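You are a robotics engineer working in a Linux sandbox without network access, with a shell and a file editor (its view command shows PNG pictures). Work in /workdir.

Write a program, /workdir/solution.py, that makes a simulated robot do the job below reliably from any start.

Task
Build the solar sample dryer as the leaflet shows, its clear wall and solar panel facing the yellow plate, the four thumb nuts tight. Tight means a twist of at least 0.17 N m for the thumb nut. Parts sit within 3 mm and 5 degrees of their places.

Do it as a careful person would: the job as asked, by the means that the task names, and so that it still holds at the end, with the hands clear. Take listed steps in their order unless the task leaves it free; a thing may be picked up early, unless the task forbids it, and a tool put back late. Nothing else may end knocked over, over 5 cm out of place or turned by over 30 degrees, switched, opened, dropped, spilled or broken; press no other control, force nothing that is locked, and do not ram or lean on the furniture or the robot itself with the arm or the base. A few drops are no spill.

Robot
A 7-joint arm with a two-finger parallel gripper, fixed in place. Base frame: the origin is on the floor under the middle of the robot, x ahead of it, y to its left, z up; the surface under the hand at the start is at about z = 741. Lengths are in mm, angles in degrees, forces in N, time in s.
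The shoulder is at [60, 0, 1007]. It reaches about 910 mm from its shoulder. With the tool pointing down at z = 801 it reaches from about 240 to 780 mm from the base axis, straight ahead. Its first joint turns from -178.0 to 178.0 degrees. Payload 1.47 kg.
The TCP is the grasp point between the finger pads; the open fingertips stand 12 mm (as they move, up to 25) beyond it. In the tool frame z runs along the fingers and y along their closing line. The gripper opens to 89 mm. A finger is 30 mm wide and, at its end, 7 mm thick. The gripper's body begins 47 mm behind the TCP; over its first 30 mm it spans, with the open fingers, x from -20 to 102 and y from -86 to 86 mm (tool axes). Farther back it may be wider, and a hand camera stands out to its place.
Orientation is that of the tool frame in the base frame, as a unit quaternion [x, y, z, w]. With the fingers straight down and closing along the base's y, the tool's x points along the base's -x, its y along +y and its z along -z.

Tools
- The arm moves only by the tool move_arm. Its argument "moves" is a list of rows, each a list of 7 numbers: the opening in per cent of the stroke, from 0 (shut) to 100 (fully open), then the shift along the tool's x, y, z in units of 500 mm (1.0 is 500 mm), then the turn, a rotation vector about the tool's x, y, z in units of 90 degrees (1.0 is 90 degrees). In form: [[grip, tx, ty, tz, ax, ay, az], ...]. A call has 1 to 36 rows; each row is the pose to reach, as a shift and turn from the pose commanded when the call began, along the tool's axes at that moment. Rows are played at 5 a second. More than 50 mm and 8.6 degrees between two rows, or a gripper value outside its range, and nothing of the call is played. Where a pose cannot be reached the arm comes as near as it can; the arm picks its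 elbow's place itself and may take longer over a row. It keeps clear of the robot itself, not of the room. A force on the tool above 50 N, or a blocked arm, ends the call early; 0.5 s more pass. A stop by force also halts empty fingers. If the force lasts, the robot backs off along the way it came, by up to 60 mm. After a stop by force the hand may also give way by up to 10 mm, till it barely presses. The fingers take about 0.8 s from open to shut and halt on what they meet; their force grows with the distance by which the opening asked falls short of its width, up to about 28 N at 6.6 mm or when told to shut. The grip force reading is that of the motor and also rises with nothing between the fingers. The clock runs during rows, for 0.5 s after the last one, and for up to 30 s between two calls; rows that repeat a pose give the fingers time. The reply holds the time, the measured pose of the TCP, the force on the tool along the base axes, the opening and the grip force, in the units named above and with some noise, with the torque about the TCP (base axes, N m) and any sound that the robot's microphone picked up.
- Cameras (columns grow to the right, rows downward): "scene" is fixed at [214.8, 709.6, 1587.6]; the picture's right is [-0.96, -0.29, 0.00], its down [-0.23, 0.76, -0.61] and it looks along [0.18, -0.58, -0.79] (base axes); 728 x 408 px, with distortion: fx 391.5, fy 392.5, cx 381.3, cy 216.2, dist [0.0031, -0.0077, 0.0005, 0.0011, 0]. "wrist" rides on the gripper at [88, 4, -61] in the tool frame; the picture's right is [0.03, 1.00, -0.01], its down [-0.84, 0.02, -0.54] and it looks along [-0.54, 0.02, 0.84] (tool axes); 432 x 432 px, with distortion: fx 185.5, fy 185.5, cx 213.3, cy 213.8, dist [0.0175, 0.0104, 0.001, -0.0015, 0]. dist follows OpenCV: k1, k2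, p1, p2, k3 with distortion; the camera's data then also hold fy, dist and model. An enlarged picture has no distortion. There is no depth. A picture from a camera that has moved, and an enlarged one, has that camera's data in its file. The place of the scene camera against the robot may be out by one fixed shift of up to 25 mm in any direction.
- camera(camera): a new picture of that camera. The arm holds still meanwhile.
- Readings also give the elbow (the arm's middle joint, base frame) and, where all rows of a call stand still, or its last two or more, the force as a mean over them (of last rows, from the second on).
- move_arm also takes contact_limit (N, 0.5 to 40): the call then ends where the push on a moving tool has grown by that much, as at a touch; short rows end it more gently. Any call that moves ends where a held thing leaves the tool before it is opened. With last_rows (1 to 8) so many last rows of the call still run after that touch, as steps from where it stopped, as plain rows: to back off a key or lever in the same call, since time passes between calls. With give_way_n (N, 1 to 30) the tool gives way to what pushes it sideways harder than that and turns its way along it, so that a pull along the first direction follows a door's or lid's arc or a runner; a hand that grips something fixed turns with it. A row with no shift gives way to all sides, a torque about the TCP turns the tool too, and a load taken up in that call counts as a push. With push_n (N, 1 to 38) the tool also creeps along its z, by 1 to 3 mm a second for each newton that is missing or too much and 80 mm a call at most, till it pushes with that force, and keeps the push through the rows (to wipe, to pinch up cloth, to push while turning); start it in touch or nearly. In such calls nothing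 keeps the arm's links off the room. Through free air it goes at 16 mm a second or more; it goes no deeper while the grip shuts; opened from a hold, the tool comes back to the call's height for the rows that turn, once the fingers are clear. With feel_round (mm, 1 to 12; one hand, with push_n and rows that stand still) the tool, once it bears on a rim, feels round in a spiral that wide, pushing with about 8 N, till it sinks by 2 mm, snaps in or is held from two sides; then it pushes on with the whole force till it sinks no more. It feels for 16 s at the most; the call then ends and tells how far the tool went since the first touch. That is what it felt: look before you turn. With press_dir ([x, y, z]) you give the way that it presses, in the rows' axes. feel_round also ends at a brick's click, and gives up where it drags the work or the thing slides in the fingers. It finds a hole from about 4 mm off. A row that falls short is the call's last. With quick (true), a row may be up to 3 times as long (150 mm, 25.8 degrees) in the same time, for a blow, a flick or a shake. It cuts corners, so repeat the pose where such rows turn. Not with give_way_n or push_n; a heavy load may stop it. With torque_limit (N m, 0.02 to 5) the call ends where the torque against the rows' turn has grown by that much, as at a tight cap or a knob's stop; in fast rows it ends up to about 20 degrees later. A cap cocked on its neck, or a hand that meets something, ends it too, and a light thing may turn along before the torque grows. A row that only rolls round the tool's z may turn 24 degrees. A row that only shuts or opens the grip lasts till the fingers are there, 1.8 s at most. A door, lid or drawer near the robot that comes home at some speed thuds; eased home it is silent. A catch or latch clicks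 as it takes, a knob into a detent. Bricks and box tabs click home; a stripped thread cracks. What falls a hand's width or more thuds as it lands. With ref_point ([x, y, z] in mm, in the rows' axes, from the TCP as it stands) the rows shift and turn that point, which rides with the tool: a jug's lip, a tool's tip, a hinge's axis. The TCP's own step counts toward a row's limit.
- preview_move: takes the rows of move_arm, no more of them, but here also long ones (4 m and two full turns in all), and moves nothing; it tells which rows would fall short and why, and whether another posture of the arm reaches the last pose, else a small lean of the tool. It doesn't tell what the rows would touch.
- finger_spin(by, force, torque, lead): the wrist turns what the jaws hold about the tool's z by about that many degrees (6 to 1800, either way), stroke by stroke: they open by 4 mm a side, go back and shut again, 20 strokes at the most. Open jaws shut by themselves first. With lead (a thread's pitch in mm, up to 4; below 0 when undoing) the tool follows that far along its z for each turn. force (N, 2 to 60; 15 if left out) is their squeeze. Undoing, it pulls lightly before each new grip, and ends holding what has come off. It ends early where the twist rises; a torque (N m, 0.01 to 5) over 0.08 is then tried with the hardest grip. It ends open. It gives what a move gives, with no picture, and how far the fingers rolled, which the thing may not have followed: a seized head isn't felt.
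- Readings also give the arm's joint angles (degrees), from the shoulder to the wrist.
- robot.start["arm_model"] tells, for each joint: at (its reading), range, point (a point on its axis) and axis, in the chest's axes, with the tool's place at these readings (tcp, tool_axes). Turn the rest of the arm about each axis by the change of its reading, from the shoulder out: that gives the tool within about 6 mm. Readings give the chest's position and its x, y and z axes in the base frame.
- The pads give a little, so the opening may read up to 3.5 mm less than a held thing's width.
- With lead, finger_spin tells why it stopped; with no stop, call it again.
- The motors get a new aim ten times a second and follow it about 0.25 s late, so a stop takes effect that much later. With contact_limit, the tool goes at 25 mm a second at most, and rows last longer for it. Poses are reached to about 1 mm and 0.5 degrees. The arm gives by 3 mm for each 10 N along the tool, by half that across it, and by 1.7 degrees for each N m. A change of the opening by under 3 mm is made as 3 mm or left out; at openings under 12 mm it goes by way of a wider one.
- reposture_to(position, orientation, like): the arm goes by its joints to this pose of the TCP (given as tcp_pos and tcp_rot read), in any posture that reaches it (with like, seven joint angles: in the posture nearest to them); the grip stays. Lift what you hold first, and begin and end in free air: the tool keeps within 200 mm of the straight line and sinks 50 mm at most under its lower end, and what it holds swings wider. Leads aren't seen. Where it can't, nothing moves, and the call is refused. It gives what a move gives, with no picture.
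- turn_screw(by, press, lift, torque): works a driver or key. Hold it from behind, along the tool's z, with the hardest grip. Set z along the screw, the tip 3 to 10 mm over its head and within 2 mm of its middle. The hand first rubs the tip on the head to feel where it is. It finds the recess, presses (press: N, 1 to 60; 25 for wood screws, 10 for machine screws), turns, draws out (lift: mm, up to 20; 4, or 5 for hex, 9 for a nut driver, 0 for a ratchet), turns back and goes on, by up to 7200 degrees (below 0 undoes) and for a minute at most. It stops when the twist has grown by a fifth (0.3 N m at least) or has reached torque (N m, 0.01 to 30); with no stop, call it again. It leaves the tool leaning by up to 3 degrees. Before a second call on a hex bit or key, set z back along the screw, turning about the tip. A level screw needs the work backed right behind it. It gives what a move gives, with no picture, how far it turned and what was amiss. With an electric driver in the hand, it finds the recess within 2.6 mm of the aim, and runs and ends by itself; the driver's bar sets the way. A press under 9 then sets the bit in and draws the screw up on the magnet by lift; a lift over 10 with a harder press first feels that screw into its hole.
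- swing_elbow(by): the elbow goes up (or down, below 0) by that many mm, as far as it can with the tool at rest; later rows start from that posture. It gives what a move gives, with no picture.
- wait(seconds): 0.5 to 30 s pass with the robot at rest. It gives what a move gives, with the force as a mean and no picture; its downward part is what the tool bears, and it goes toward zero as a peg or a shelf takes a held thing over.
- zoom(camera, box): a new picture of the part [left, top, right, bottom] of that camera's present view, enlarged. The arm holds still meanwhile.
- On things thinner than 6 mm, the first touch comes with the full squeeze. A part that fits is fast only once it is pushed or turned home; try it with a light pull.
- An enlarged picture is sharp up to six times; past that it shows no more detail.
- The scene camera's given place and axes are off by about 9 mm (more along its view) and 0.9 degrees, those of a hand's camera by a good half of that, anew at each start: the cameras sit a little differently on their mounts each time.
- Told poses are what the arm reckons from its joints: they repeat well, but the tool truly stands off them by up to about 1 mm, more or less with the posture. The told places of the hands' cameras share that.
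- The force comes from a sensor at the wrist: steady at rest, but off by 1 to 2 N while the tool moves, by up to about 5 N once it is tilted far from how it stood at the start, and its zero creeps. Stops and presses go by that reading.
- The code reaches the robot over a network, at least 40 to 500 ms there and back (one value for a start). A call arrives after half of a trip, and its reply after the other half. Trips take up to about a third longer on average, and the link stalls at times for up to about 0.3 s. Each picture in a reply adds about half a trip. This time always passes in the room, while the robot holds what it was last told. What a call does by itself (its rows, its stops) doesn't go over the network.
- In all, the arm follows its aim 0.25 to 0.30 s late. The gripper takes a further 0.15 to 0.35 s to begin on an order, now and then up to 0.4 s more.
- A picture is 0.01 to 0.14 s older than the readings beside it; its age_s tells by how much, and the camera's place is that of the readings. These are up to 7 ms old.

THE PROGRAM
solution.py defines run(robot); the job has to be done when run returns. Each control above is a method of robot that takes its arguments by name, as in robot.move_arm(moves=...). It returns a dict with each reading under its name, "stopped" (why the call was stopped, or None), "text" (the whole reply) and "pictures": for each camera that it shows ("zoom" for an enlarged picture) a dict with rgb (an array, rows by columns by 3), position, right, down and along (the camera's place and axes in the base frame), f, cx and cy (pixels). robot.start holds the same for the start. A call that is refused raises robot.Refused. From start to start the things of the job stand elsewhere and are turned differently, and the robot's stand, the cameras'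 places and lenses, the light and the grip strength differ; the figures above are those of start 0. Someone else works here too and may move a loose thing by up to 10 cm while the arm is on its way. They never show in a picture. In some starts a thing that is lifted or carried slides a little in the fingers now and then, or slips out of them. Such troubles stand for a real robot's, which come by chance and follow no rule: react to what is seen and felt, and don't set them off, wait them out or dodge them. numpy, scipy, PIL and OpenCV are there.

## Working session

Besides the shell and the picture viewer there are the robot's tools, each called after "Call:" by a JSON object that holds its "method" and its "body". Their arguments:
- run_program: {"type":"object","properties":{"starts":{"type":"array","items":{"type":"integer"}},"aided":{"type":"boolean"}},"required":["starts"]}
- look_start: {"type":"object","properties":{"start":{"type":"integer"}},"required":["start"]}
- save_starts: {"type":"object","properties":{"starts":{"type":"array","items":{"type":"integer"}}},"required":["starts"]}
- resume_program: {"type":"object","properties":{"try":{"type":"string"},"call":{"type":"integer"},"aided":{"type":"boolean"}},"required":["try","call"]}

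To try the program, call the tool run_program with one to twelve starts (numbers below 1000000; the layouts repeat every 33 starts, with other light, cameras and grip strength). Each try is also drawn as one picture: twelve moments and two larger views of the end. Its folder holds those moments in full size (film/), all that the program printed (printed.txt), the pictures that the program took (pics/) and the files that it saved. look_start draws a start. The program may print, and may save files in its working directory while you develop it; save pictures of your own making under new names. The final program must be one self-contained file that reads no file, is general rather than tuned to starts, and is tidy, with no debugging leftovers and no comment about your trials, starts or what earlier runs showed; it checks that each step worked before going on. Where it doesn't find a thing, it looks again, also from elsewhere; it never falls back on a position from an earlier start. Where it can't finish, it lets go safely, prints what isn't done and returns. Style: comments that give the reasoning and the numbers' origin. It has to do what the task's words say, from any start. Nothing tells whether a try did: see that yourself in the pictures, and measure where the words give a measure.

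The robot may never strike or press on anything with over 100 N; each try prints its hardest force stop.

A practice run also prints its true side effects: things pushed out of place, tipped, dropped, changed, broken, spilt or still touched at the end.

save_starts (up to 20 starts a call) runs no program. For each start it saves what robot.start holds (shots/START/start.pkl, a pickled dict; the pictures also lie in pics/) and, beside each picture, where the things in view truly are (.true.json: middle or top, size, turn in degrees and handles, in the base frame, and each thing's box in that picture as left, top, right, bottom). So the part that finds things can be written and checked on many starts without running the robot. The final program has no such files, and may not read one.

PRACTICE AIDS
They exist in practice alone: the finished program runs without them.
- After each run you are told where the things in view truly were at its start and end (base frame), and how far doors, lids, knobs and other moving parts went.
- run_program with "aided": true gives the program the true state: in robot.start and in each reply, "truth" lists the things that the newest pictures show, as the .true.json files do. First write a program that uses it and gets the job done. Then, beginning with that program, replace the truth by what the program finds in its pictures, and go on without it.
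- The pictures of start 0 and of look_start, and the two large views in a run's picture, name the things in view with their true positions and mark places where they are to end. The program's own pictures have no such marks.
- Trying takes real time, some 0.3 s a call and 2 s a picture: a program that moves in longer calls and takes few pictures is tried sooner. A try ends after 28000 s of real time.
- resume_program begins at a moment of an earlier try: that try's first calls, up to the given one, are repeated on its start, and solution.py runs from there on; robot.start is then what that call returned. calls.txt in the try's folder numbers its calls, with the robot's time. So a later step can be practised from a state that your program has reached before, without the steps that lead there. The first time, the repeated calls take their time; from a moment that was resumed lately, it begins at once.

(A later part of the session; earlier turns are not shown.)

Call:
{"method": "run_program", "body": {"starts": [33,35,36,37,39,40,42,44,45,47,50,52], "aided": true}}

```text
start 33: the program ran to its end; ended at 2669 s after 1242 calls; force stops 0; side effects: none; picture: runs/026_start33/film.png
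truly, at the start (base frame, mm): dryer base middle [445.0, -73.0, 804.0], turned -90.0 degrees; grooved post middle [285.0, -177.0, 787.0], turned 171.0 degrees; grooved post middle [432.0, -547.0, 787.0], turned 27.0 degrees; grooved post middle [508.0, -238.0, 787.0], turned 141.0 degrees; grooved post middle [293.0, -123.0, 787.0], turned -175.0 degrees; louvred wall middle [505.0, 177.0, 788.0], turned -95.0 degrees; louvred wall middle [540.0, 174.0, 788.0], turned -95.0 degrees; clear wall middle [574.0, 170.0, 788.0], turned -95.0 degrees; black wall middle [609.0, 167.0, 788.0], turned -95.0 degrees; drying screen middle [366.0, 176.0, 760.0], turned -103.0 degrees; drying screen middle [455.0, 450.0, 760.0], turned -126.0 degrees; dryer roof middle [340.0, -344.0, 754.0], turned 179.0 degrees; dryer fan middle [600.0, -72.0, 755.0], turned -162.0 degrees; square mast middle [389.0, -486.0, 783.0], turned -95.0 degrees; solar panel middle [516.0, -453.0, 763.0], turned -174.0 degrees; thumb nut middle [457.0, 137.0, 748.0], turned 68.0 degrees
truly, at the end (base frame, mm): dryer base middle [444.0, -73.0, 804.0], turned -89.0 degrees; grooved post middle [380.0, 8.0, 804.0], turned -180.0 degrees; grooved post middle [383.0, -156.0, 804.0], turned 91.0 degrees; grooved post middle [508.0, -155.0, 804.0], turned 179.0 degrees; louvred wall middle [446.0, -155.0, 805.0], turned -179.0 degrees; clear wall middle [382.0, -74.0, 805.0], turned 91.0 degrees; drying screen middle [445.0, -72.0, 781.0], turned 91.0 degrees; drying screen middle [445.0, -73.0, 818.0], turned 91.0 degrees; dryer roof middle [445.0, -74.0, 862.0], turned -89.0 degrees; dryer fan middle [445.0, -73.0, 869.0], turned -179.0 degrees; square mast middle [503.0, -73.0, 892.0], turned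 1.0 degrees; solar panel middle [502.0, -73.0, 932.0], turned -89.0 degrees; thumb nut middle [506.0, 10.0, 862.0], turned -178.0 degrees; thumb nut middle [383.0, -156.0, 862.0], turned 121.0 degrees; thumb nut middle [380.0, 8.0, 862.0], turned 15.0 degrees; thumb nut middle [508.0, -155.0, 862.0], turned 167.0 degrees

start 35: the program ran to its end; ended at 3171 s after 1248 calls; force stops 0; side effects: sd fan is still touched; picture: runs/026_start35/film.png
truly, at the start (base frame, mm): dryer base middle [548.0, 258.0, 814.0], turned 173.0 degrees; grooved post middle [483.0, 122.0, 797.0], turned 79.0 degrees; grooved post middle [300.0, -210.0, 797.0], turned 96.0 degrees; grooved post middle [381.0, 188.0, 797.0], turned -109.0 degrees; grooved post middle [390.0, 126.0, 797.0], turned 17.0 degrees; louvred wall middle [491.0, 470.0, 797.0], turned -94.0 degrees; louvred wall middle [527.0, 467.0, 797.0], turned -94.0 degrees; clear wall middle [563.0, 465.0, 797.0], turned -94.0 degrees; black wall middle [599.0, 463.0, 797.0], turned -94.0 degrees; drying screen middle [346.0, 452.0, 768.0], turned -82.0 degrees; drying screen middle [413.0, 718.0, 768.0], turned 135.0 degrees; dryer roof middle [360.0, -44.0, 762.0], turned 15.0 degrees; dryer fan middle [718.0, -111.0, 763.0], turned 104.0 degrees; square mast middle [390.0, -195.0, 793.0], turned -94.0 degrees; solar panel middle [472.0, -244.0, 772.0], turned -174.0 degrees; thumb nut middle [266.0, 418.0, 756.0], turned -6.0 degrees
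truly, at the end (base frame, mm): dryer base middle [548.0, 257.0, 814.0], turned 173.0 degrees; grooved post middle [624.0, 182.0, 814.0], turned -6.0 degrees; grooved post middle [472.0, 333.0, 814.0], turned -96.0 degrees; grooved post middle [455.0, 203.0, 814.0], turned 171.0 degrees; grooved post middle [641.0, 311.0, 814.0], turned -7.0 degrees; louvred wall middle [463.0, 267.0, 815.0], turned -97.0 degrees; clear wall middle [558.0, 322.0, 815.0], turned 173.0 degrees; drying screen middle [548.0, 257.0, 790.0], turned 173.0 degrees; drying screen middle [549.0, 258.0, 828.0], turned -7.0 degrees; dryer roof middle [549.0, 258.0, 874.0], turned 173.0 degrees; dryer fan middle [571.0, 243.0, 895.0], turned 82.0 degrees; square mast middle [390.0, -195.0, 793.0], turned -94.0 degrees; solar panel middle [472.0, -244.0, 772.0], turned -174.0 degrees; thumb nut middle [472.0, 332.0, 874.0], turned -124.0 degrees; thumb nut middle [640.0, 311.0, 874.0], turned 43.0 degrees; thumb nut middle [624.0, 182.0, 874.0], turned 127.0 degrees

start 36: the program ran to its end; ended at 2381 s after 778 calls; force stops 0; side effects: none; picture: runs/026_start36/film.png
truly, at the start (base frame, mm): dryer base middle [421.0, 416.0, 806.0], turned -38.0 degrees; grooved post middle [749.0, 273.0, 791.0], turned 157.0 degrees; grooved post middle [367.0, 181.0, 791.0], turned 90.0 degrees; grooved post middle [601.0, 394.0, 791.0], turned -67.0 degrees; grooved post middle [537.0, 471.0, 791.0], turned -75.0 degrees; louvred wall middle [283.0, 581.0, 791.0], turned -46.0 degrees; louvred wall middle [307.0, 604.0, 791.0], turned -46.0 degrees; clear wall middle [356.0, 650.0, 791.0], turned -46.0 degrees; black wall middle [332.0, 627.0, 791.0], turned -46.0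 degrees; drying screen middle [235.0, 365.0, 764.0], turned -45.0 degrees; drying screen middle [92.0, 574.0, 764.0], turned 109.0 degrees; dryer roof middle [569.0, 155.0, 758.0], turned -47.0 degrees; dryer fan middle [637.0, 24.0, 759.0], turned 40.0 degrees; square mast middle [704.0, 56.0, 787.0], turned -46.0 degrees; solar panel middle [827.0, 64.0, 767.0], turned -135.0 degrees; thumb nut middle [441.0, 224.0, 753.0], turned 140.0 degrees
truly, at the end (base frame, mm): dryer base middle [419.0, 415.0, 806.0], turned -37.0 degrees; grooved post middle [445.0, 319.0, 806.0], turned -128.0 degrees; grooved post middle [319.0, 415.0, 806.0], turned 143.0 degrees; grooved post middle [393.0, 511.0, 806.0], turned -39.0 degrees; louvred wall middle [356.0, 462.0, 808.0], turned -127.0 degrees; clear wall middle [382.0, 367.0, 808.0], turned 143.0 degrees; drying screen middle [419.0, 414.0, 785.0], turned -37.0 degrees; drying screen middle [419.0, 415.0, 820.0], turned -37.0 degrees; dryer roof middle [418.0, 415.0, 863.0], turned -37.0 degrees; dryer fan middle [418.0, 415.0, 869.0], turned 52.0 degrees; square mast middle [453.0, 460.0, 891.0], turned 53.0 degrees; solar panel middle [452.0, 459.0, 931.0], turned -37.0 degrees; thumb nut middle [446.0, 319.0, 863.0], turned -36.0 degrees; thumb nut middle [393.0, 511.0, 863.0], turned 12.0 degrees; thumb nut middle [320.0, 415.0, 863.0], turned -151.0 degrees; thumb nut middle [519.0, 415.0, 863.0], turned 110.0 degrees

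start 37: the program ran to its end; ended at 1875 s after 818 calls; force stops 0; side effects: none; picture: runs/026_start37/film.png
truly, at the start (base frame, mm): dryer base middle [390.0, 460.0, 809.0], turned 33.0 degrees; grooved post middle [738.0, 195.0, 793.0], turned -38.0 degrees; grooved post middle [735.0, -10.0, 793.0], turned -17.0 degrees; grooved post middle [231.0, 251.0, 793.0], turned 62.0 degrees; grooved post middle [578.0, 9.0, 793.0], turned 136.0 degrees; louvred wall middle [212.0, 540.0, 794.0], turned -44.0 degrees; louvred wall middle [235.0, 564.0, 794.0], turned -44.0 degrees; clear wall middle [259.0, 588.0, 794.0], turned -44.0 degrees; black wall middle [282.0, 612.0, 794.0], turned -44.0 degrees; drying screen middle [147.0, 424.0, 767.0], turned -52.0 degrees; drying screen middle [-81.0, 611.0, 767.0], turned 107.0 degrees; dryer roof middle [473.0, 126.0, 761.0], turned -36.0 degrees; dryer fan middle [555.0, 314.0, 762.0], turned 151.0 degrees; square mast middle [661.0, 56.0, 790.0], turned -26.0 degrees; solar panel middle [700.0, 287.0, 770.0], turned 35.0 degrees; thumb nut middle [210.0, 474.0, 756.0], turned 114.0 degrees
truly, at the end (base frame, mm): dryer base middle [390.0, 460.0, 809.0], turned 33.0 degrees; grooved post middle [290.0, 468.0, 809.0], turned -55.0 degrees; grooved post middle [489.0, 453.0, 809.0], turned 33.0 degrees; grooved post middle [423.0, 554.0, 809.0], turned 121.0 degrees; grooved post middle [357.0, 366.0, 809.0], turned 123.0 degrees; louvred wall middle [324.0, 417.0, 811.0], turned -57.0 degrees; clear wall middle [423.0, 410.0, 811.0], turned -147.0 degrees; black wall middle [356.0, 511.0, 811.0], turned -147.0 degrees; drying screen middle [390.0, 461.0, 787.0], turned -147.0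 degrees; drying screen middle [390.0, 460.0, 823.0], turned 34.0 degrees; dryer roof middle [390.0, 461.0, 866.0], turned 34.0 degrees; dryer fan middle [555.0, 314.0, 762.0], turned 151.0 degrees; square mast middle [661.0, 56.0, 790.0], turned -26.0 degrees; solar panel middle [700.0, 287.0, 770.0], turned 35.0 degrees; thumb nut middle [423.0, 554.0, 866.0], turned 67.0 degrees; thumb nut middle [290.0, 468.0, 866.0], turned 171.0 degrees

start 39: the program ran to its end; ended at 3825 s after 1520 calls; force stops 0; side effects: none; picture: runs/026_start39/film.png
truly, at the start (base frame, mm): dryer base middle [486.0, 31.0, 807.0], turned -96.0 degrees; grooved post middle [317.0, 136.0, 790.0], turned 104.0 degrees; grooved post middle [375.0, -393.0, 790.0], turned -12.0 degrees; grooved post middle [612.0, 173.0, 790.0], turned -114.0 degrees; grooved post middle [624.0, 7.0, 790.0], turned 40.0 degrees; louvred wall middle [472.0, 310.0, 791.0], turned -87.0 degrees; louvred wall middle [508.0, 312.0, 791.0], turned -87.0 degrees; clear wall middle [543.0, 314.0, 791.0], turned -87.0 degrees; black wall middle [578.0, 315.0, 791.0], turned -87.0 degrees; drying screen middle [319.0, 318.0, 762.0], turned 14.0 degrees; drying screen middle [397.0, 550.0, 762.0], turned -8.0 degrees; dryer roof middle [426.0, -183.0, 756.0], turned -95.0 degrees; dryer fan middle [712.0, -379.0, 757.0], turned -89.0 degrees; square mast middle [446.0, -361.0, 786.0], turned -87.0 degrees; solar panel middle [607.0, -254.0, 766.0], turned -163.0 degrees; thumb nut middle [428.0, 268.0, 751.0], turned 112.0 degrees
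truly, at the end (base frame, mm): dryer base middle [485.0, 31.0, 807.0], turned -96.0 degrees; grooved post middle [431.0, 120.0, 807.0], turned 84.0 degrees; grooved post middle [413.0, -45.0, 807.0], turned -7.0 degrees; grooved post middle [557.0, 107.0, 807.0], turned -94.0 degrees; louvred wall middle [493.0, 113.0, 808.0], turned 174.0 degrees; clear wall middle [422.0, 37.0, 808.0], turned 84.0 degrees; drying screen middle [484.0, 30.0, 784.0], turned 84.0 degrees; drying screen middle [485.0, 30.0, 821.0], turned 84.0 degrees; dryer roof middle [486.0, 30.0, 866.0], turned -96.0 degrees; dryer fan middle [485.0, 31.0, 873.0], turned 174.0 degrees; square mast middle [544.0, 24.0, 896.0], turned 84.0 degrees; solar panel middle [308.0, 314.0, 768.0], turned -90.0 degrees; thumb nut middle [413.0, -45.0, 866.0], turned -173.0 degrees; thumb nut middle [557.0, 107.0, 866.0], turned -18.0 degrees; thumb nut middle [539.0, -58.0, 866.0], turned -40.0 degrees; thumb nut middle [431.0, 121.0, 866.0], turned 26.0 degrees

start 40: the program ran to its end; ended at 2975 s after 1549 calls; force stops 0; side effects: sd nut3 is still touched; picture: runs/026_start40/film.png
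truly, at the start (base frame, mm): dryer base middle [551.0, 398.0, 806.0], turned -116.0 degrees; grooved post middle [428.0, 185.0, 790.0], turned 53.0 degrees; grooved post middle [693.0, -10.0, 790.0], turned -128.0 degrees; grooved post middle [709.0, 285.0, 790.0], turned 57.0 degrees; grooved post middle [871.0, 11.0, 790.0], turned 32.0 degrees; louvred wall middle [316.0, 569.0, 790.0], turned -44.0 degrees; louvred wall middle [340.0, 594.0, 790.0], turned -44.0 degrees; clear wall middle [363.0, 618.0, 790.0], turned -44.0 degrees; black wall middle [387.0, 642.0, 790.0], turned -44.0 degrees; drying screen middle [213.0, 494.0, 763.0], turned 106.0 degrees; drying screen middle [186.0, 717.0, 763.0], turned 80.0 degrees; dryer roof middle [594.0, 126.0, 757.0], turned -59.0 degrees; dryer fan middle [734.0, 183.0, 758.0], turned 151.0 degrees; square mast middle [755.0, 60.0, 786.0], turned -44.0 degrees; solar panel middle [880.0, 199.0, 766.0], turned -116.0 degrees; thumb nut middle [396.0, 425.0, 752.0], turned -113.0 degrees
truly, at the end (base frame, mm): dryer base middle [551.0, 397.0, 806.0], turned -116.0 degrees; grooved post middle [642.0, 443.0, 806.0], turned 156.0 degrees; grooved post middle [532.0, 497.0, 806.0], turned -26.0 degrees; grooved post middle [571.0, 298.0, 806.0], turned 62.0 degrees; grooved post middle [461.0, 352.0, 806.0], turned -26.0 degrees; louvred wall middle [516.0, 325.0, 807.0], turned 154.0 degrees; louvred wall middle [587.0, 470.0, 807.0], turned 154.0 degrees; black wall middle [607.0, 370.0, 807.0], turned -116.0 degrees; drying screen middle [552.0, 397.0, 820.0], turned 64.0 degrees; dryer roof middle [552.0, 398.0, 863.0], turned -116.0 degrees; dryer fan middle [734.0, 183.0, 758.0], turned 151.0 degrees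; square mast middle [755.0, 60.0, 786.0], turned -44.0 degrees; solar panel middle [880.0, 199.0, 766.0], turned -116.0 degrees; thumb nut middle [642.0, 443.0, 863.0], turned -135.0 degrees; thumb nut middle [571.0, 298.0, 863.0], turned 38.0 degrees; thumb nut middle [425.0, 240.0, 752.0], turned 65.0 degrees

start 42: the program ran to its end; ended at 1933 s after 739 calls; force stops 0; side effects: none; picture: runs/026_start42/film.png
truly, at the start (base frame, mm): dryer base middle [457.0, 350.0, 795.0], turned -55.0 degrees; grooved post middle [532.0, 467.0, 779.0], turned 140.0 degrees; grooved post middle [582.0, 400.0, 779.0], turned -52.0 degrees; grooved post middle [492.0, 20.0, 779.0], turned 22.0 degrees; grooved post middle [720.0, 255.0, 779.0], turned 8.0 degrees; louvred wall middle [311.0, 533.0, 780.0], turned -46.0 degrees; louvred wall middle [336.0, 557.0, 780.0], turned -46.0 degrees; clear wall middle [386.0, 605.0, 780.0], turned -46.0 degrees; black wall middle [361.0, 581.0, 780.0], turned -46.0 degrees; drying screen middle [260.0, 408.0, 752.0], turned 48.0 degrees; drying screen middle [123.0, 505.0, 752.0], turned -134.0 degrees; dryer roof middle [583.0, 94.0, 746.0], turned -37.0 degrees; dryer fan middle [810.0, -18.0, 747.0], turned 67.0 degrees; square mast middle [748.0, 27.0, 775.0], turned -55.0 degrees; solar panel middle [822.0, 175.0, 755.0], turned 151.0 degrees; thumb nut middle [361.0, 183.0, 740.0], turned -97.0 degrees
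truly, at the end (base frame, mm): dryer base middle [457.0, 349.0, 795.0], turned -55.0 degrees; grooved post middle [461.0, 451.0, 795.0], turned 127.0 degrees; grooved post middle [452.0, 247.0, 795.0], turned 36.0 degrees; grooved post middle [359.0, 379.0, 795.0], turned 35.0 degrees; louvred wall middle [409.0, 415.0, 797.0], turned -145.0 degrees; clear wall middle [405.0, 313.0, 797.0], turned 125.0 degrees; drying screen middle [457.0, 349.0, 809.0], turned -55.0 degrees; dryer roof middle [456.0, 349.0, 853.0], turned -55.0 degrees; square mast middle [748.0, 27.0, 775.0], turned -55.0 degrees; solar panel middle [822.0, 175.0, 755.0], turned 151.0 degrees; thumb nut middle [359.0, 380.0, 853.0], turned -40.0 degrees; thumb nut middle [461.0, 451.0, 853.0], turned 100.0 degrees; thumb nut middle [702.0, -52.0, 740.0], turned 52.0 degrees; leaflet middle [681.0, 555.0, 861.0], turned -52.0 degrees

start 44: the program ran to its end; ended at 489 s after 263 calls; force stops 0; side effects: none; picture: runs/026_start44/film.png
truly, at the start (base frame, mm): dryer base middle [398.0, 334.0, 798.0], turned -41.0 degrees; grooved post middle [640.0, 383.0, 781.0], turned -150.0 degrees; grooved post middle [501.0, 439.0, 781.0], turned 30.0 degrees; grooved post middle [689.0, 212.0, 781.0], turned -103.0 degrees; grooved post middle [495.0, 206.0, 781.0], turned -64.0 degrees; louvred wall middle [218.0, 523.0, 782.0], turned -38.0 degrees; louvred wall middle [241.0, 552.0, 782.0], turned -38.0 degrees; clear wall middle [263.0, 580.0, 782.0], turned -38.0 degrees; black wall middle [285.0, 608.0, 782.0], turned -38.0 degrees; drying screen middle [117.0, 454.0, 753.0], turned -71.0 degrees; drying screen middle [-3.0, 613.0, 753.0], turned -121.0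 degrees; dryer roof middle [563.0, 111.0, 747.0], turned -137.0 degrees; dryer fan middle [571.0, 296.0, 748.0], turned 5.0 degrees; square mast middle [710.0, 65.0, 777.0], turned -38.0 degrees; solar panel middle [857.0, 124.0, 756.0], turned 54.0 degrees; thumb nut middle [320.0, 213.0, 741.0], turned -128.0 degrees
truly, at the end (base frame, mm): dryer base middle [349.0, 325.0, 798.0], turned -35.0 degrees; grooved post middle [242.0, 321.0, 803.0], turned -124.0 degrees; grooved post middle [455.0, 328.0, 798.0], turned 55.0 degrees; grooved post middle [689.0, 212.0, 781.0], turned -103.0 degrees; grooved post middle [317.0, 426.0, 798.0], turned -35.0 degrees; louvred wall middle [218.0, 523.0, 782.0], turned -38.0 degrees; louvred wall middle [241.0, 552.0, 782.0], turned -38.0 degrees; clear wall middle [263.0, 580.0, 782.0], turned -38.0 degrees; black wall middle [285.0, 608.0, 782.0], turned -38.0 degrees; drying screen middle [117.0, 454.0, 753.0], turned -71.0 degrees; drying screen middle [-3.0, 613.0, 753.0], turned -121.0 degrees; dryer roof middle [563.0, 111.0, 747.0], turned -137.0 degrees; dryer fan middle [571.0, 296.0, 748.0], turned 5.0 degrees; square mast middle [710.0, 65.0, 777.0], turned -38.0 degrees; solar panel middle [857.0, 124.0, 756.0], turned 54.0 degrees; thumb nut middle [320.0, 213.0, 741.0], turned -128.0 degrees

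start 45: the program ran to its end; ended at 1557 s after 690 calls; force stops 0; side effects: none; picture: runs/026_start45/film.png
truly, at the start (base frame, mm): dryer base middle [471.0, 56.0, 794.0], turned -157.0 degrees; grooved post middle [611.0, -235.0, 778.0], turned 46.0 degrees; grooved post middle [750.0, -294.0, 778.0], turned 10.0 degrees; grooved post middle [667.0, -121.0, 778.0], turned -157.0 degrees; grooved post middle [574.0, -21.0, 778.0], turned -152.0 degrees; louvred wall middle [438.0, 315.0, 779.0], turned -76.0 degrees; louvred wall middle [471.0, 324.0, 779.0], turned -76.0 degrees; clear wall middle [504.0, 332.0, 779.0], turned -76.0 degrees; black wall middle [537.0, 341.0, 779.0], turned -76.0 degrees; drying screen middle [335.0, 258.0, 752.0], turned 103.0 degrees; drying screen middle [380.0, 507.0, 752.0], turned -30.0 degrees; dryer roof middle [464.0, -191.0, 746.0], turned -81.0 degrees; dryer fan middle [598.0, -140.0, 747.0], turned 65.0 degrees; square mast middle [550.0, -348.0, 775.0], turned -76.0 degrees; solar panel middle [704.0, -197.0, 755.0], turned 86.0 degrees; thumb nut middle [339.0, -46.0, 740.0], turned 113.0 degrees
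truly, at the end (base frame, mm): dryer base middle [471.0, 57.0, 794.0], turned -157.0 degrees; grooved post middle [521.0, 144.0, 794.0], turned 113.0 degrees; grooved post middle [374.0, 81.0, 794.0], turned -66.0 degrees; grooved post middle [569.0, 32.0, 794.0], turned -65.0 degrees; grooved post middle [422.0, -31.0, 794.0], turned -69.0 degrees; louvred wall middle [545.0, 88.0, 796.0], turned 113.0 degrees; clear wall middle [448.0, 113.0, 796.0], turned -157.0 degrees; black wall middle [495.0, 0.0, 796.0], turned -157.0 degrees; drying screen middle [471.0, 57.0, 772.0], turned 23.0 degrees; drying screen middle [472.0, 57.0, 808.0], turned 23.0 degrees; dryer roof middle [472.0, 57.0, 851.0], turned -157.0 degrees; dryer fan middle [598.0, -140.0, 747.0], turned 65.0 degrees; square mast middle [550.0, -348.0, 775.0], turned -76.0 degrees; solar panel middle [704.0, -197.0, 755.0], turned 86.0 degrees; thumb nut middle [422.0, -31.0, 851.0], turned -119.0 degrees; thumb nut middle [330.0, -153.0, 740.0], turned -62.0 degrees

start 47: the program ran to its end; ended at 2623 s after 1182 calls; force stops 0; side effects: none; picture: runs/026_start47/film.png
truly, at the start (base frame, mm): dryer base middle [449.0, 230.0, 793.0], turned -65.0 degrees; grooved post middle [606.0, 160.0, 777.0], turned 125.0 degrees; grooved post middle [685.0, 239.0, 777.0], turned 18.0 degrees; grooved post middle [586.0, 113.0, 777.0], turned -46.0 degrees; grooved post middle [373.0, 78.0, 777.0], turned -162.0 degrees; louvred wall middle [451.0, 458.0, 778.0], turned -75.0 degrees; louvred wall middle [484.0, 466.0, 778.0], turned -75.0 degrees; clear wall middle [548.0, 484.0, 778.0], turned 105.0 degrees; black wall middle [516.0, 475.0, 778.0], turned 105.0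 degrees; drying screen middle [337.0, 414.0, 751.0], turned 159.0 degrees; drying screen middle [299.0, 637.0, 751.0], turned 142.0 degrees; dryer roof middle [483.0, -62.0, 745.0], turned -90.0 degrees; dryer fan middle [751.0, -7.0, 746.0], turned -54.0 degrees; square mast middle [570.0, -204.0, 773.0], turned -75.0 degrees; solar panel middle [712.0, -184.0, 754.0], turned -35.0 degrees; thumb nut middle [444.0, 592.0, 739.0], turned 117.0 degrees
truly, at the end (base frame, mm): dryer base middle [449.0, 230.0, 793.0], turned -65.0 degrees; grooved post middle [470.0, 327.0, 793.0], turned 26.0 degrees; grooved post middle [428.0, 133.0, 793.0], turned -66.0 degrees; grooved post middle [361.0, 276.0, 793.0], turned -154.0 degrees; louvred wall middle [416.0, 301.0, 794.0], turned -155.0 degrees; clear wall middle [395.0, 204.0, 794.0], turned 115.0 degrees; drying screen middle [450.0, 230.0, 771.0], turned 115.0 degrees; drying screen middle [450.0, 230.0, 806.0], turned 115.0 degrees; dryer roof middle [450.0, 231.0, 849.0], turned -65.0 degrees; dryer fan middle [751.0, -7.0, 746.0], turned -54.0 degrees; square mast middle [570.0, -204.0, 773.0], turned -75.0 degrees; solar panel middle [712.0, -184.0, 754.0], turned -35.0 degrees; thumb nut middle [361.0, 276.0, 849.0], turned 62.0 degrees; thumb nut middle [537.0, 184.0, 849.0], turned 167.0 degrees; thumb nut middle [470.0, 327.0, 849.0], turned 19.0 degrees

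start 50: the program ran to its end; ended at 2105 s after 798 calls; force stops 0; side effects: none; picture: runs/026_start50/film.png
truly, at the start (base frame, mm): dryer base middle [417.0, 385.0, 804.0], turned 50.0 degrees; grooved post middle [548.0, 300.0, 788.0], turned 106.0 degrees; grooved post middle [676.0, 129.0, 788.0], turned -25.0 degrees; grooved post middle [291.0, 146.0, 788.0], turned 160.0 degrees; grooved post middle [607.0, 42.0, 788.0], turned -51.0 degrees; louvred wall middle [264.0, 539.0, 788.0], turned -54.0 degrees; louvred wall middle [293.0, 560.0, 788.0], turned -54.0 degrees; clear wall middle [321.0, 581.0, 788.0], turned -54.0 degrees; black wall middle [350.0, 602.0, 788.0], turned -54.0 degrees; drying screen middle [168.0, 493.0, 759.0], turned 27.0 degrees; drying screen middle [47.0, 702.0, 759.0], turned 36.0 degrees; dryer roof middle [476.0, 23.0, 753.0], turned -51.0 degrees; dryer fan middle [610.0, 242.0, 754.0], turned -17.0 degrees; square mast middle [615.0, -34.0, 784.0], turned -54.0 degrees; solar panel middle [776.0, 54.0, 763.0], turned -126.0 degrees; thumb nut middle [190.0, 278.0, 748.0], turned -44.0 degrees
truly, at the end (base frame, mm): dryer base middle [417.0, 385.0, 804.0], turned 51.0 degrees; grooved post middle [420.0, 491.0, 804.0], turned 138.0 degrees; grooved post middle [413.0, 281.0, 804.0], turned 51.0 degrees; grooved post middle [314.0, 361.0, 804.0], turned 143.0 degrees; black wall middle [367.0, 427.0, 806.0], turned -129.0 degrees; drying screen middle [416.0, 387.0, 819.0], turned 51.0 degrees; dryer roof middle [416.0, 386.0, 864.0], turned 51.0 degrees; dryer fan middle [416.0, 386.0, 871.0], turned 51.0 degrees; square mast middle [370.0, 424.0, 894.0], turned -39.0 degrees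; solar panel middle [371.0, 423.0, 936.0], turned 52.0 degrees; thumb nut middle [314.0, 361.0, 864.0], turned 101.0 degrees; thumb nut middle [520.0, 410.0, 864.0], turned 81.0 degrees; thumb nut middle [420.0, 491.0, 864.0], turned 71.0 degrees; thumb nut middle [413.0, 280.0, 864.0], turned 56.0 degrees; leaflet middle [688.0, 434.0, 872.0], turned -58.0 degrees

start 52: the program ran to its end; ended at 3546 s after 1554 calls; force stops 0; side effects: none; picture: runs/026_start52/film.png
truly, at the start (base frame, mm): dryer base middle [498.0, -40.0, 805.0], turned -90.0 degrees; grooved post middle [315.0, 88.0, 789.0], turned -71.0 degrees; grooved post middle [306.0, -105.0, 789.0], turned -4.0 degrees; grooved post middle [576.0, -258.0, 789.0], turned 175.0 degrees; grooved post middle [373.0, -566.0, 789.0], turned 21.0 degrees; louvred wall middle [509.0, 205.0, 789.0], turned -96.0 degrees; louvred wall middle [543.0, 202.0, 789.0], turned -96.0 degrees; clear wall middle [577.0, 198.0, 789.0], turned -96.0 degrees; black wall middle [611.0, 194.0, 789.0], turned -96.0 degrees; drying screen middle [373.0, 223.0, 762.0], turned 162.0 degrees; drying screen middle [481.0, 425.0, 762.0], turned 147.0 degrees; dryer roof middle [374.0, -273.0, 756.0], turned -86.0 degrees; dryer fan middle [628.0, -70.0, 757.0], turned -121.0 degrees; square mast middle [382.0, -455.0, 785.0], turned -96.0 degrees; solar panel middle [562.0, -460.0, 765.0], turned -172.0 degrees; thumb nut middle [233.0, -268.0, 750.0], turned 80.0 degrees
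truly, at the end (base frame, mm): dryer base middle [498.0, -40.0, 805.0], turned -89.0 degrees; grooved post middle [436.0, 40.0, 805.0], turned 0.0 degrees; grooved post middle [560.0, -120.0, 805.0], turned 178.0 degrees; grooved post middle [437.0, -121.0, 805.0], turned 91.0 degrees; louvred wall middle [499.0, -120.0, 806.0], turned 1.0 degrees; clear wall middle [437.0, -40.0, 806.0], turned 91.0 degrees; drying screen middle [498.0, -40.0, 783.0], turned 91.0 degrees; dryer roof middle [497.0, -40.0, 862.0], turned -89.0 degrees; square mast middle [381.0, -518.0, 749.0], turned -56.0 degrees; solar panel middle [562.0, -460.0, 765.0], turned -172.0 degrees; thumb nut middle [437.0, -121.0, 862.0], turned -28.0 degrees; thumb nut middle [558.0, 41.0, 862.0], turned 161.0 degrees
```

```bash
cd /workdir; for d in runs/026_start*; do echo "== $d"; grep -E "TROUBLE|SABOT|Stopped|is built|Error|Traceback|shoved" $d/printed.txt | sed -E 's/ +/ /g; s/\[.*//; s/TROUBLE the //; s/Not done.*//' | awk '{t=$1; $1=""; if($0==p){n++} else {if(p!="")printf "%s%s%s; ", t0, p, (n>1?" x" n:""); p=$0; n=1; t0=int(t)}} END{print p}'; done
```

```text
== runs/026_start33
217 SABOTAGE post 23 65; 219 post slipped out; 371 SABOTAGE base belief moved; 379 base is not where it was; 1256 nut does not go in x4; 2251 nut does not sit right; 2568 SABOTAGE mast 58 118; 2570 mast slipped out;  dryer is built and its four nuts are tight.
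== runs/026_start35
261 SABOTAGE base belief moved; 264 base is not where it was; 525 SABOTAGE louvred wall 52 82; 529 louvred wall slipped out; 583 shoved louvred wall; 680 louvred wall slipped out; 734 fingers met something; 993 screen slipped out; 1397 nut does not sit right; 1579 SABOTAGE nut 10 78; 1582 nut slipped out; 1789 TROUBLE a nut is tight but not down on the roof x2; 2030 TROUBLE a nut did not come tight x2; 2424 nut does not show where it was let go x2; 2558 nut is not where it was seen; 2604 base is not where it was; 2832 TROUBLE a nut is tight but not down on the roof; 3170 fan lies askew in the fingers;  as row 14 steps farther than a row can; nothing moved.
== runs/026_start36
243 SABOTAGE post 22 41; 247 post slipped out x2; 631 SABOTAGE base belief moved; 636 base is not where it was; 767 screen is not where it was seen; 1496 TROUBLE a nut is tight but not down on the roof x2; 2202 mast slipped out; 2345 panel does not sit right;  dryer is built and its four nuts are tight.
== runs/026_start37
514 SABOTAGE clear wall 37 94; 517 clear wall slipped out; 639 fingers met something; 987 SABOTAGE nut 41 55; 990 nut slipped out; 1124 nut does not sit right; 1310 TROUBLE a nut is tight but not down on the roof x11;  as DEV CAP.
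== runs/026_start39
318 SABOTAGE base belief moved; 320 SABOTAGE post 28 41; 323 post slipped out; 430 SABOTAGE post 58 82; 434 post slipped out; 743 SABOTAGE clear wall 29 100; 746 clear wall slipped out; 1362 SABOTAGE nut 46 55; 1365 nut slipped out; 1436 nut does not sit right; 1972 SABOTAGE fan 31 145; 1976 fan slipped out; 2261 mast does not go in x2; 2541 arm did not get where it was sent; 2748 mast does not sit right; 2958 panel does not go in; 3011 panel is not where it was seen; 3268 panel does not go in x3; 3756 arm did not get where it was sent x2;  as DEV CAP.
== runs/026_start40
479 SABOTAGE base belief moved; 481 SABOTAGE screen 52 105; 484 screen slipped out; 617 clear wall slipped out; 1003 nut does not sit right; 1352 TROUBLE a nut is tight but not down on the roof; 1583 nut does not go in x4; 2343 base is not where it was; 2562 nut does not go in; 2609 fingers met something; 2805 nut does not go in; 2973 nut lies askew in the fingers;  as row 17 steps farther than a row can; nothing moved.
== runs/026_start42
619 clear wall slipped out; 754 SABOTAGE base belief moved; 759 base is not where it was; 1216 nut slipped out; 1253 nut is not where it was seen; 1457 TROUBLE a nut is tight but not down on the roof x11;  as DEV CAP.
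== runs/026_start44
275 post slipped out;  as the post was not found.
== runs/026_start45
240 SABOTAGE post 10 53; 242 post slipped out; 679 SABOTAGE base belief moved; 684 base is not where it was; 757 fingers met something; 1141 TROUBLE a nut is tight but not down on the roof x11;  as DEV CAP.
== runs/026_start47
457 SABOTAGE louvred wall 5 103; 460 louvred wall slipped out; 1071 nut does not go in x4; 1815 nut does not sit right; 1995 TROUBLE a nut is tight but not down on the roof; 2104 nut does not sit right; 2177 nut does not show where it was let go; 2205 nut is not where it was seen; 2447 base is not where it was x4;  as DEV CAP.
== runs/026_start50
463 SABOTAGE base belief moved; 467 base is not where it was; 891 nut is not where it was seen; 1133 SABOTAGE nut 17 47; 1136 nut slipped out; 1716 panel slipped out x2; 1812 shoved panel; 1869 panel slipped out x2; 2018 panel is not where it was seen;  dryer is built and its four nuts are tight.
== runs/026_start52
461 SABOTAGE louvred wall 8 106; 464 louvred wall slipped out; 679 roof is not where it was seen; 973 SABOTAGE base belief moved; 978 base is not where it was; 1594 TROUBLE a nut is tight but not down on the roof; 1967 fan does not go in x4; 3063 mast does not go in; 3122 fingers met something; 3317 mast does not go in; 3346 arm did not get where it was sent x2;  as DEV CAP.
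```

```bash
cd /workdir && wc -l src/* && cat tools/build.py && cat tools/lg.sh tools/sm.sh
```

```text
   126 src/a_base.py
   168 src/b_shape.py
   177 src/c_models.py
   252 src/d_view.py
   152 src/e_arm.py
   136 src/f_world.py
   257 src/g_find.py
   290 src/h_plan.py
   223 src/i_look.py
   397 src/j_job.py
  2178 total
"""build.py [final] [extra.py] [key=value ...] [resume=RUN_startN:simtime]: concatenates src/*.py into solution.py; 'final' strips #DBG lines.
keys (dev): drops=[steps] p= seed= max_calls= max_troubles= last=step"""
import sys,glob,pickle
args=sys.argv[1:];final='final' in args;extra=[a for a in args if a.endswith('.py')]
files=sorted(glob.glob('src/*.py'))+([] if final else ['dev/debug.py'])+extra
t=''.join(open(f).read().rstrip('\n')+'\n\n\n' for f in files).rstrip('\n')+'\n'
for k,v in (a.split('=') for a in args if '=' in a):
    if k=='resume':
        r,i=v.split(':');C=pickle.load(open(f'runs/{r}/checkpoints.pkl','rb'));s=min(C,key=lambda s:abs(s['time']-float(i)));v=repr(pickle.dumps(s));print('try',r,'call',s['call'],'time',s['time'],'done',s['done'])
    t+=f'_S["{k}"] = {v}\n'
if final:t=''.join(l for l in t.splitlines(True) if '#DBG' not in l)
compile(t,'solution.py','exec');open('solution.py','w').write(t);print(len(t.splitlines()),'lines')
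#!/bin/bash
# lg.sh run start from to : compact log lines between two sim times
awk -v a=$3 -v b=$4 '$1+0>=a && $1+0<=b && $1 ~ /^[0-9.]+$/' runs/$1_start$2/printed.txt | sed -E 's/np.float64//g; s/array//g; s/ +/ /g; s/\[ /[/g; s/ \]/]/g; s/[(),]//g; s/-?0\. /0 /g; s/\. / /g; s/\.\]/]/g; s/; the commanded pose is now the measured one//' | cut -c1-${5:-170}
#!/bin/bash
# sm.sh RUN : troubles and endings
for d in runs/$1_start*; do echo "== $d"; grep -E "TROUBLE|SABOT|Stopped|is built|Error|Traceback|shoved" $d/printed.txt | sed -E 's/ +/ /g' | cut -c1-150; done
```

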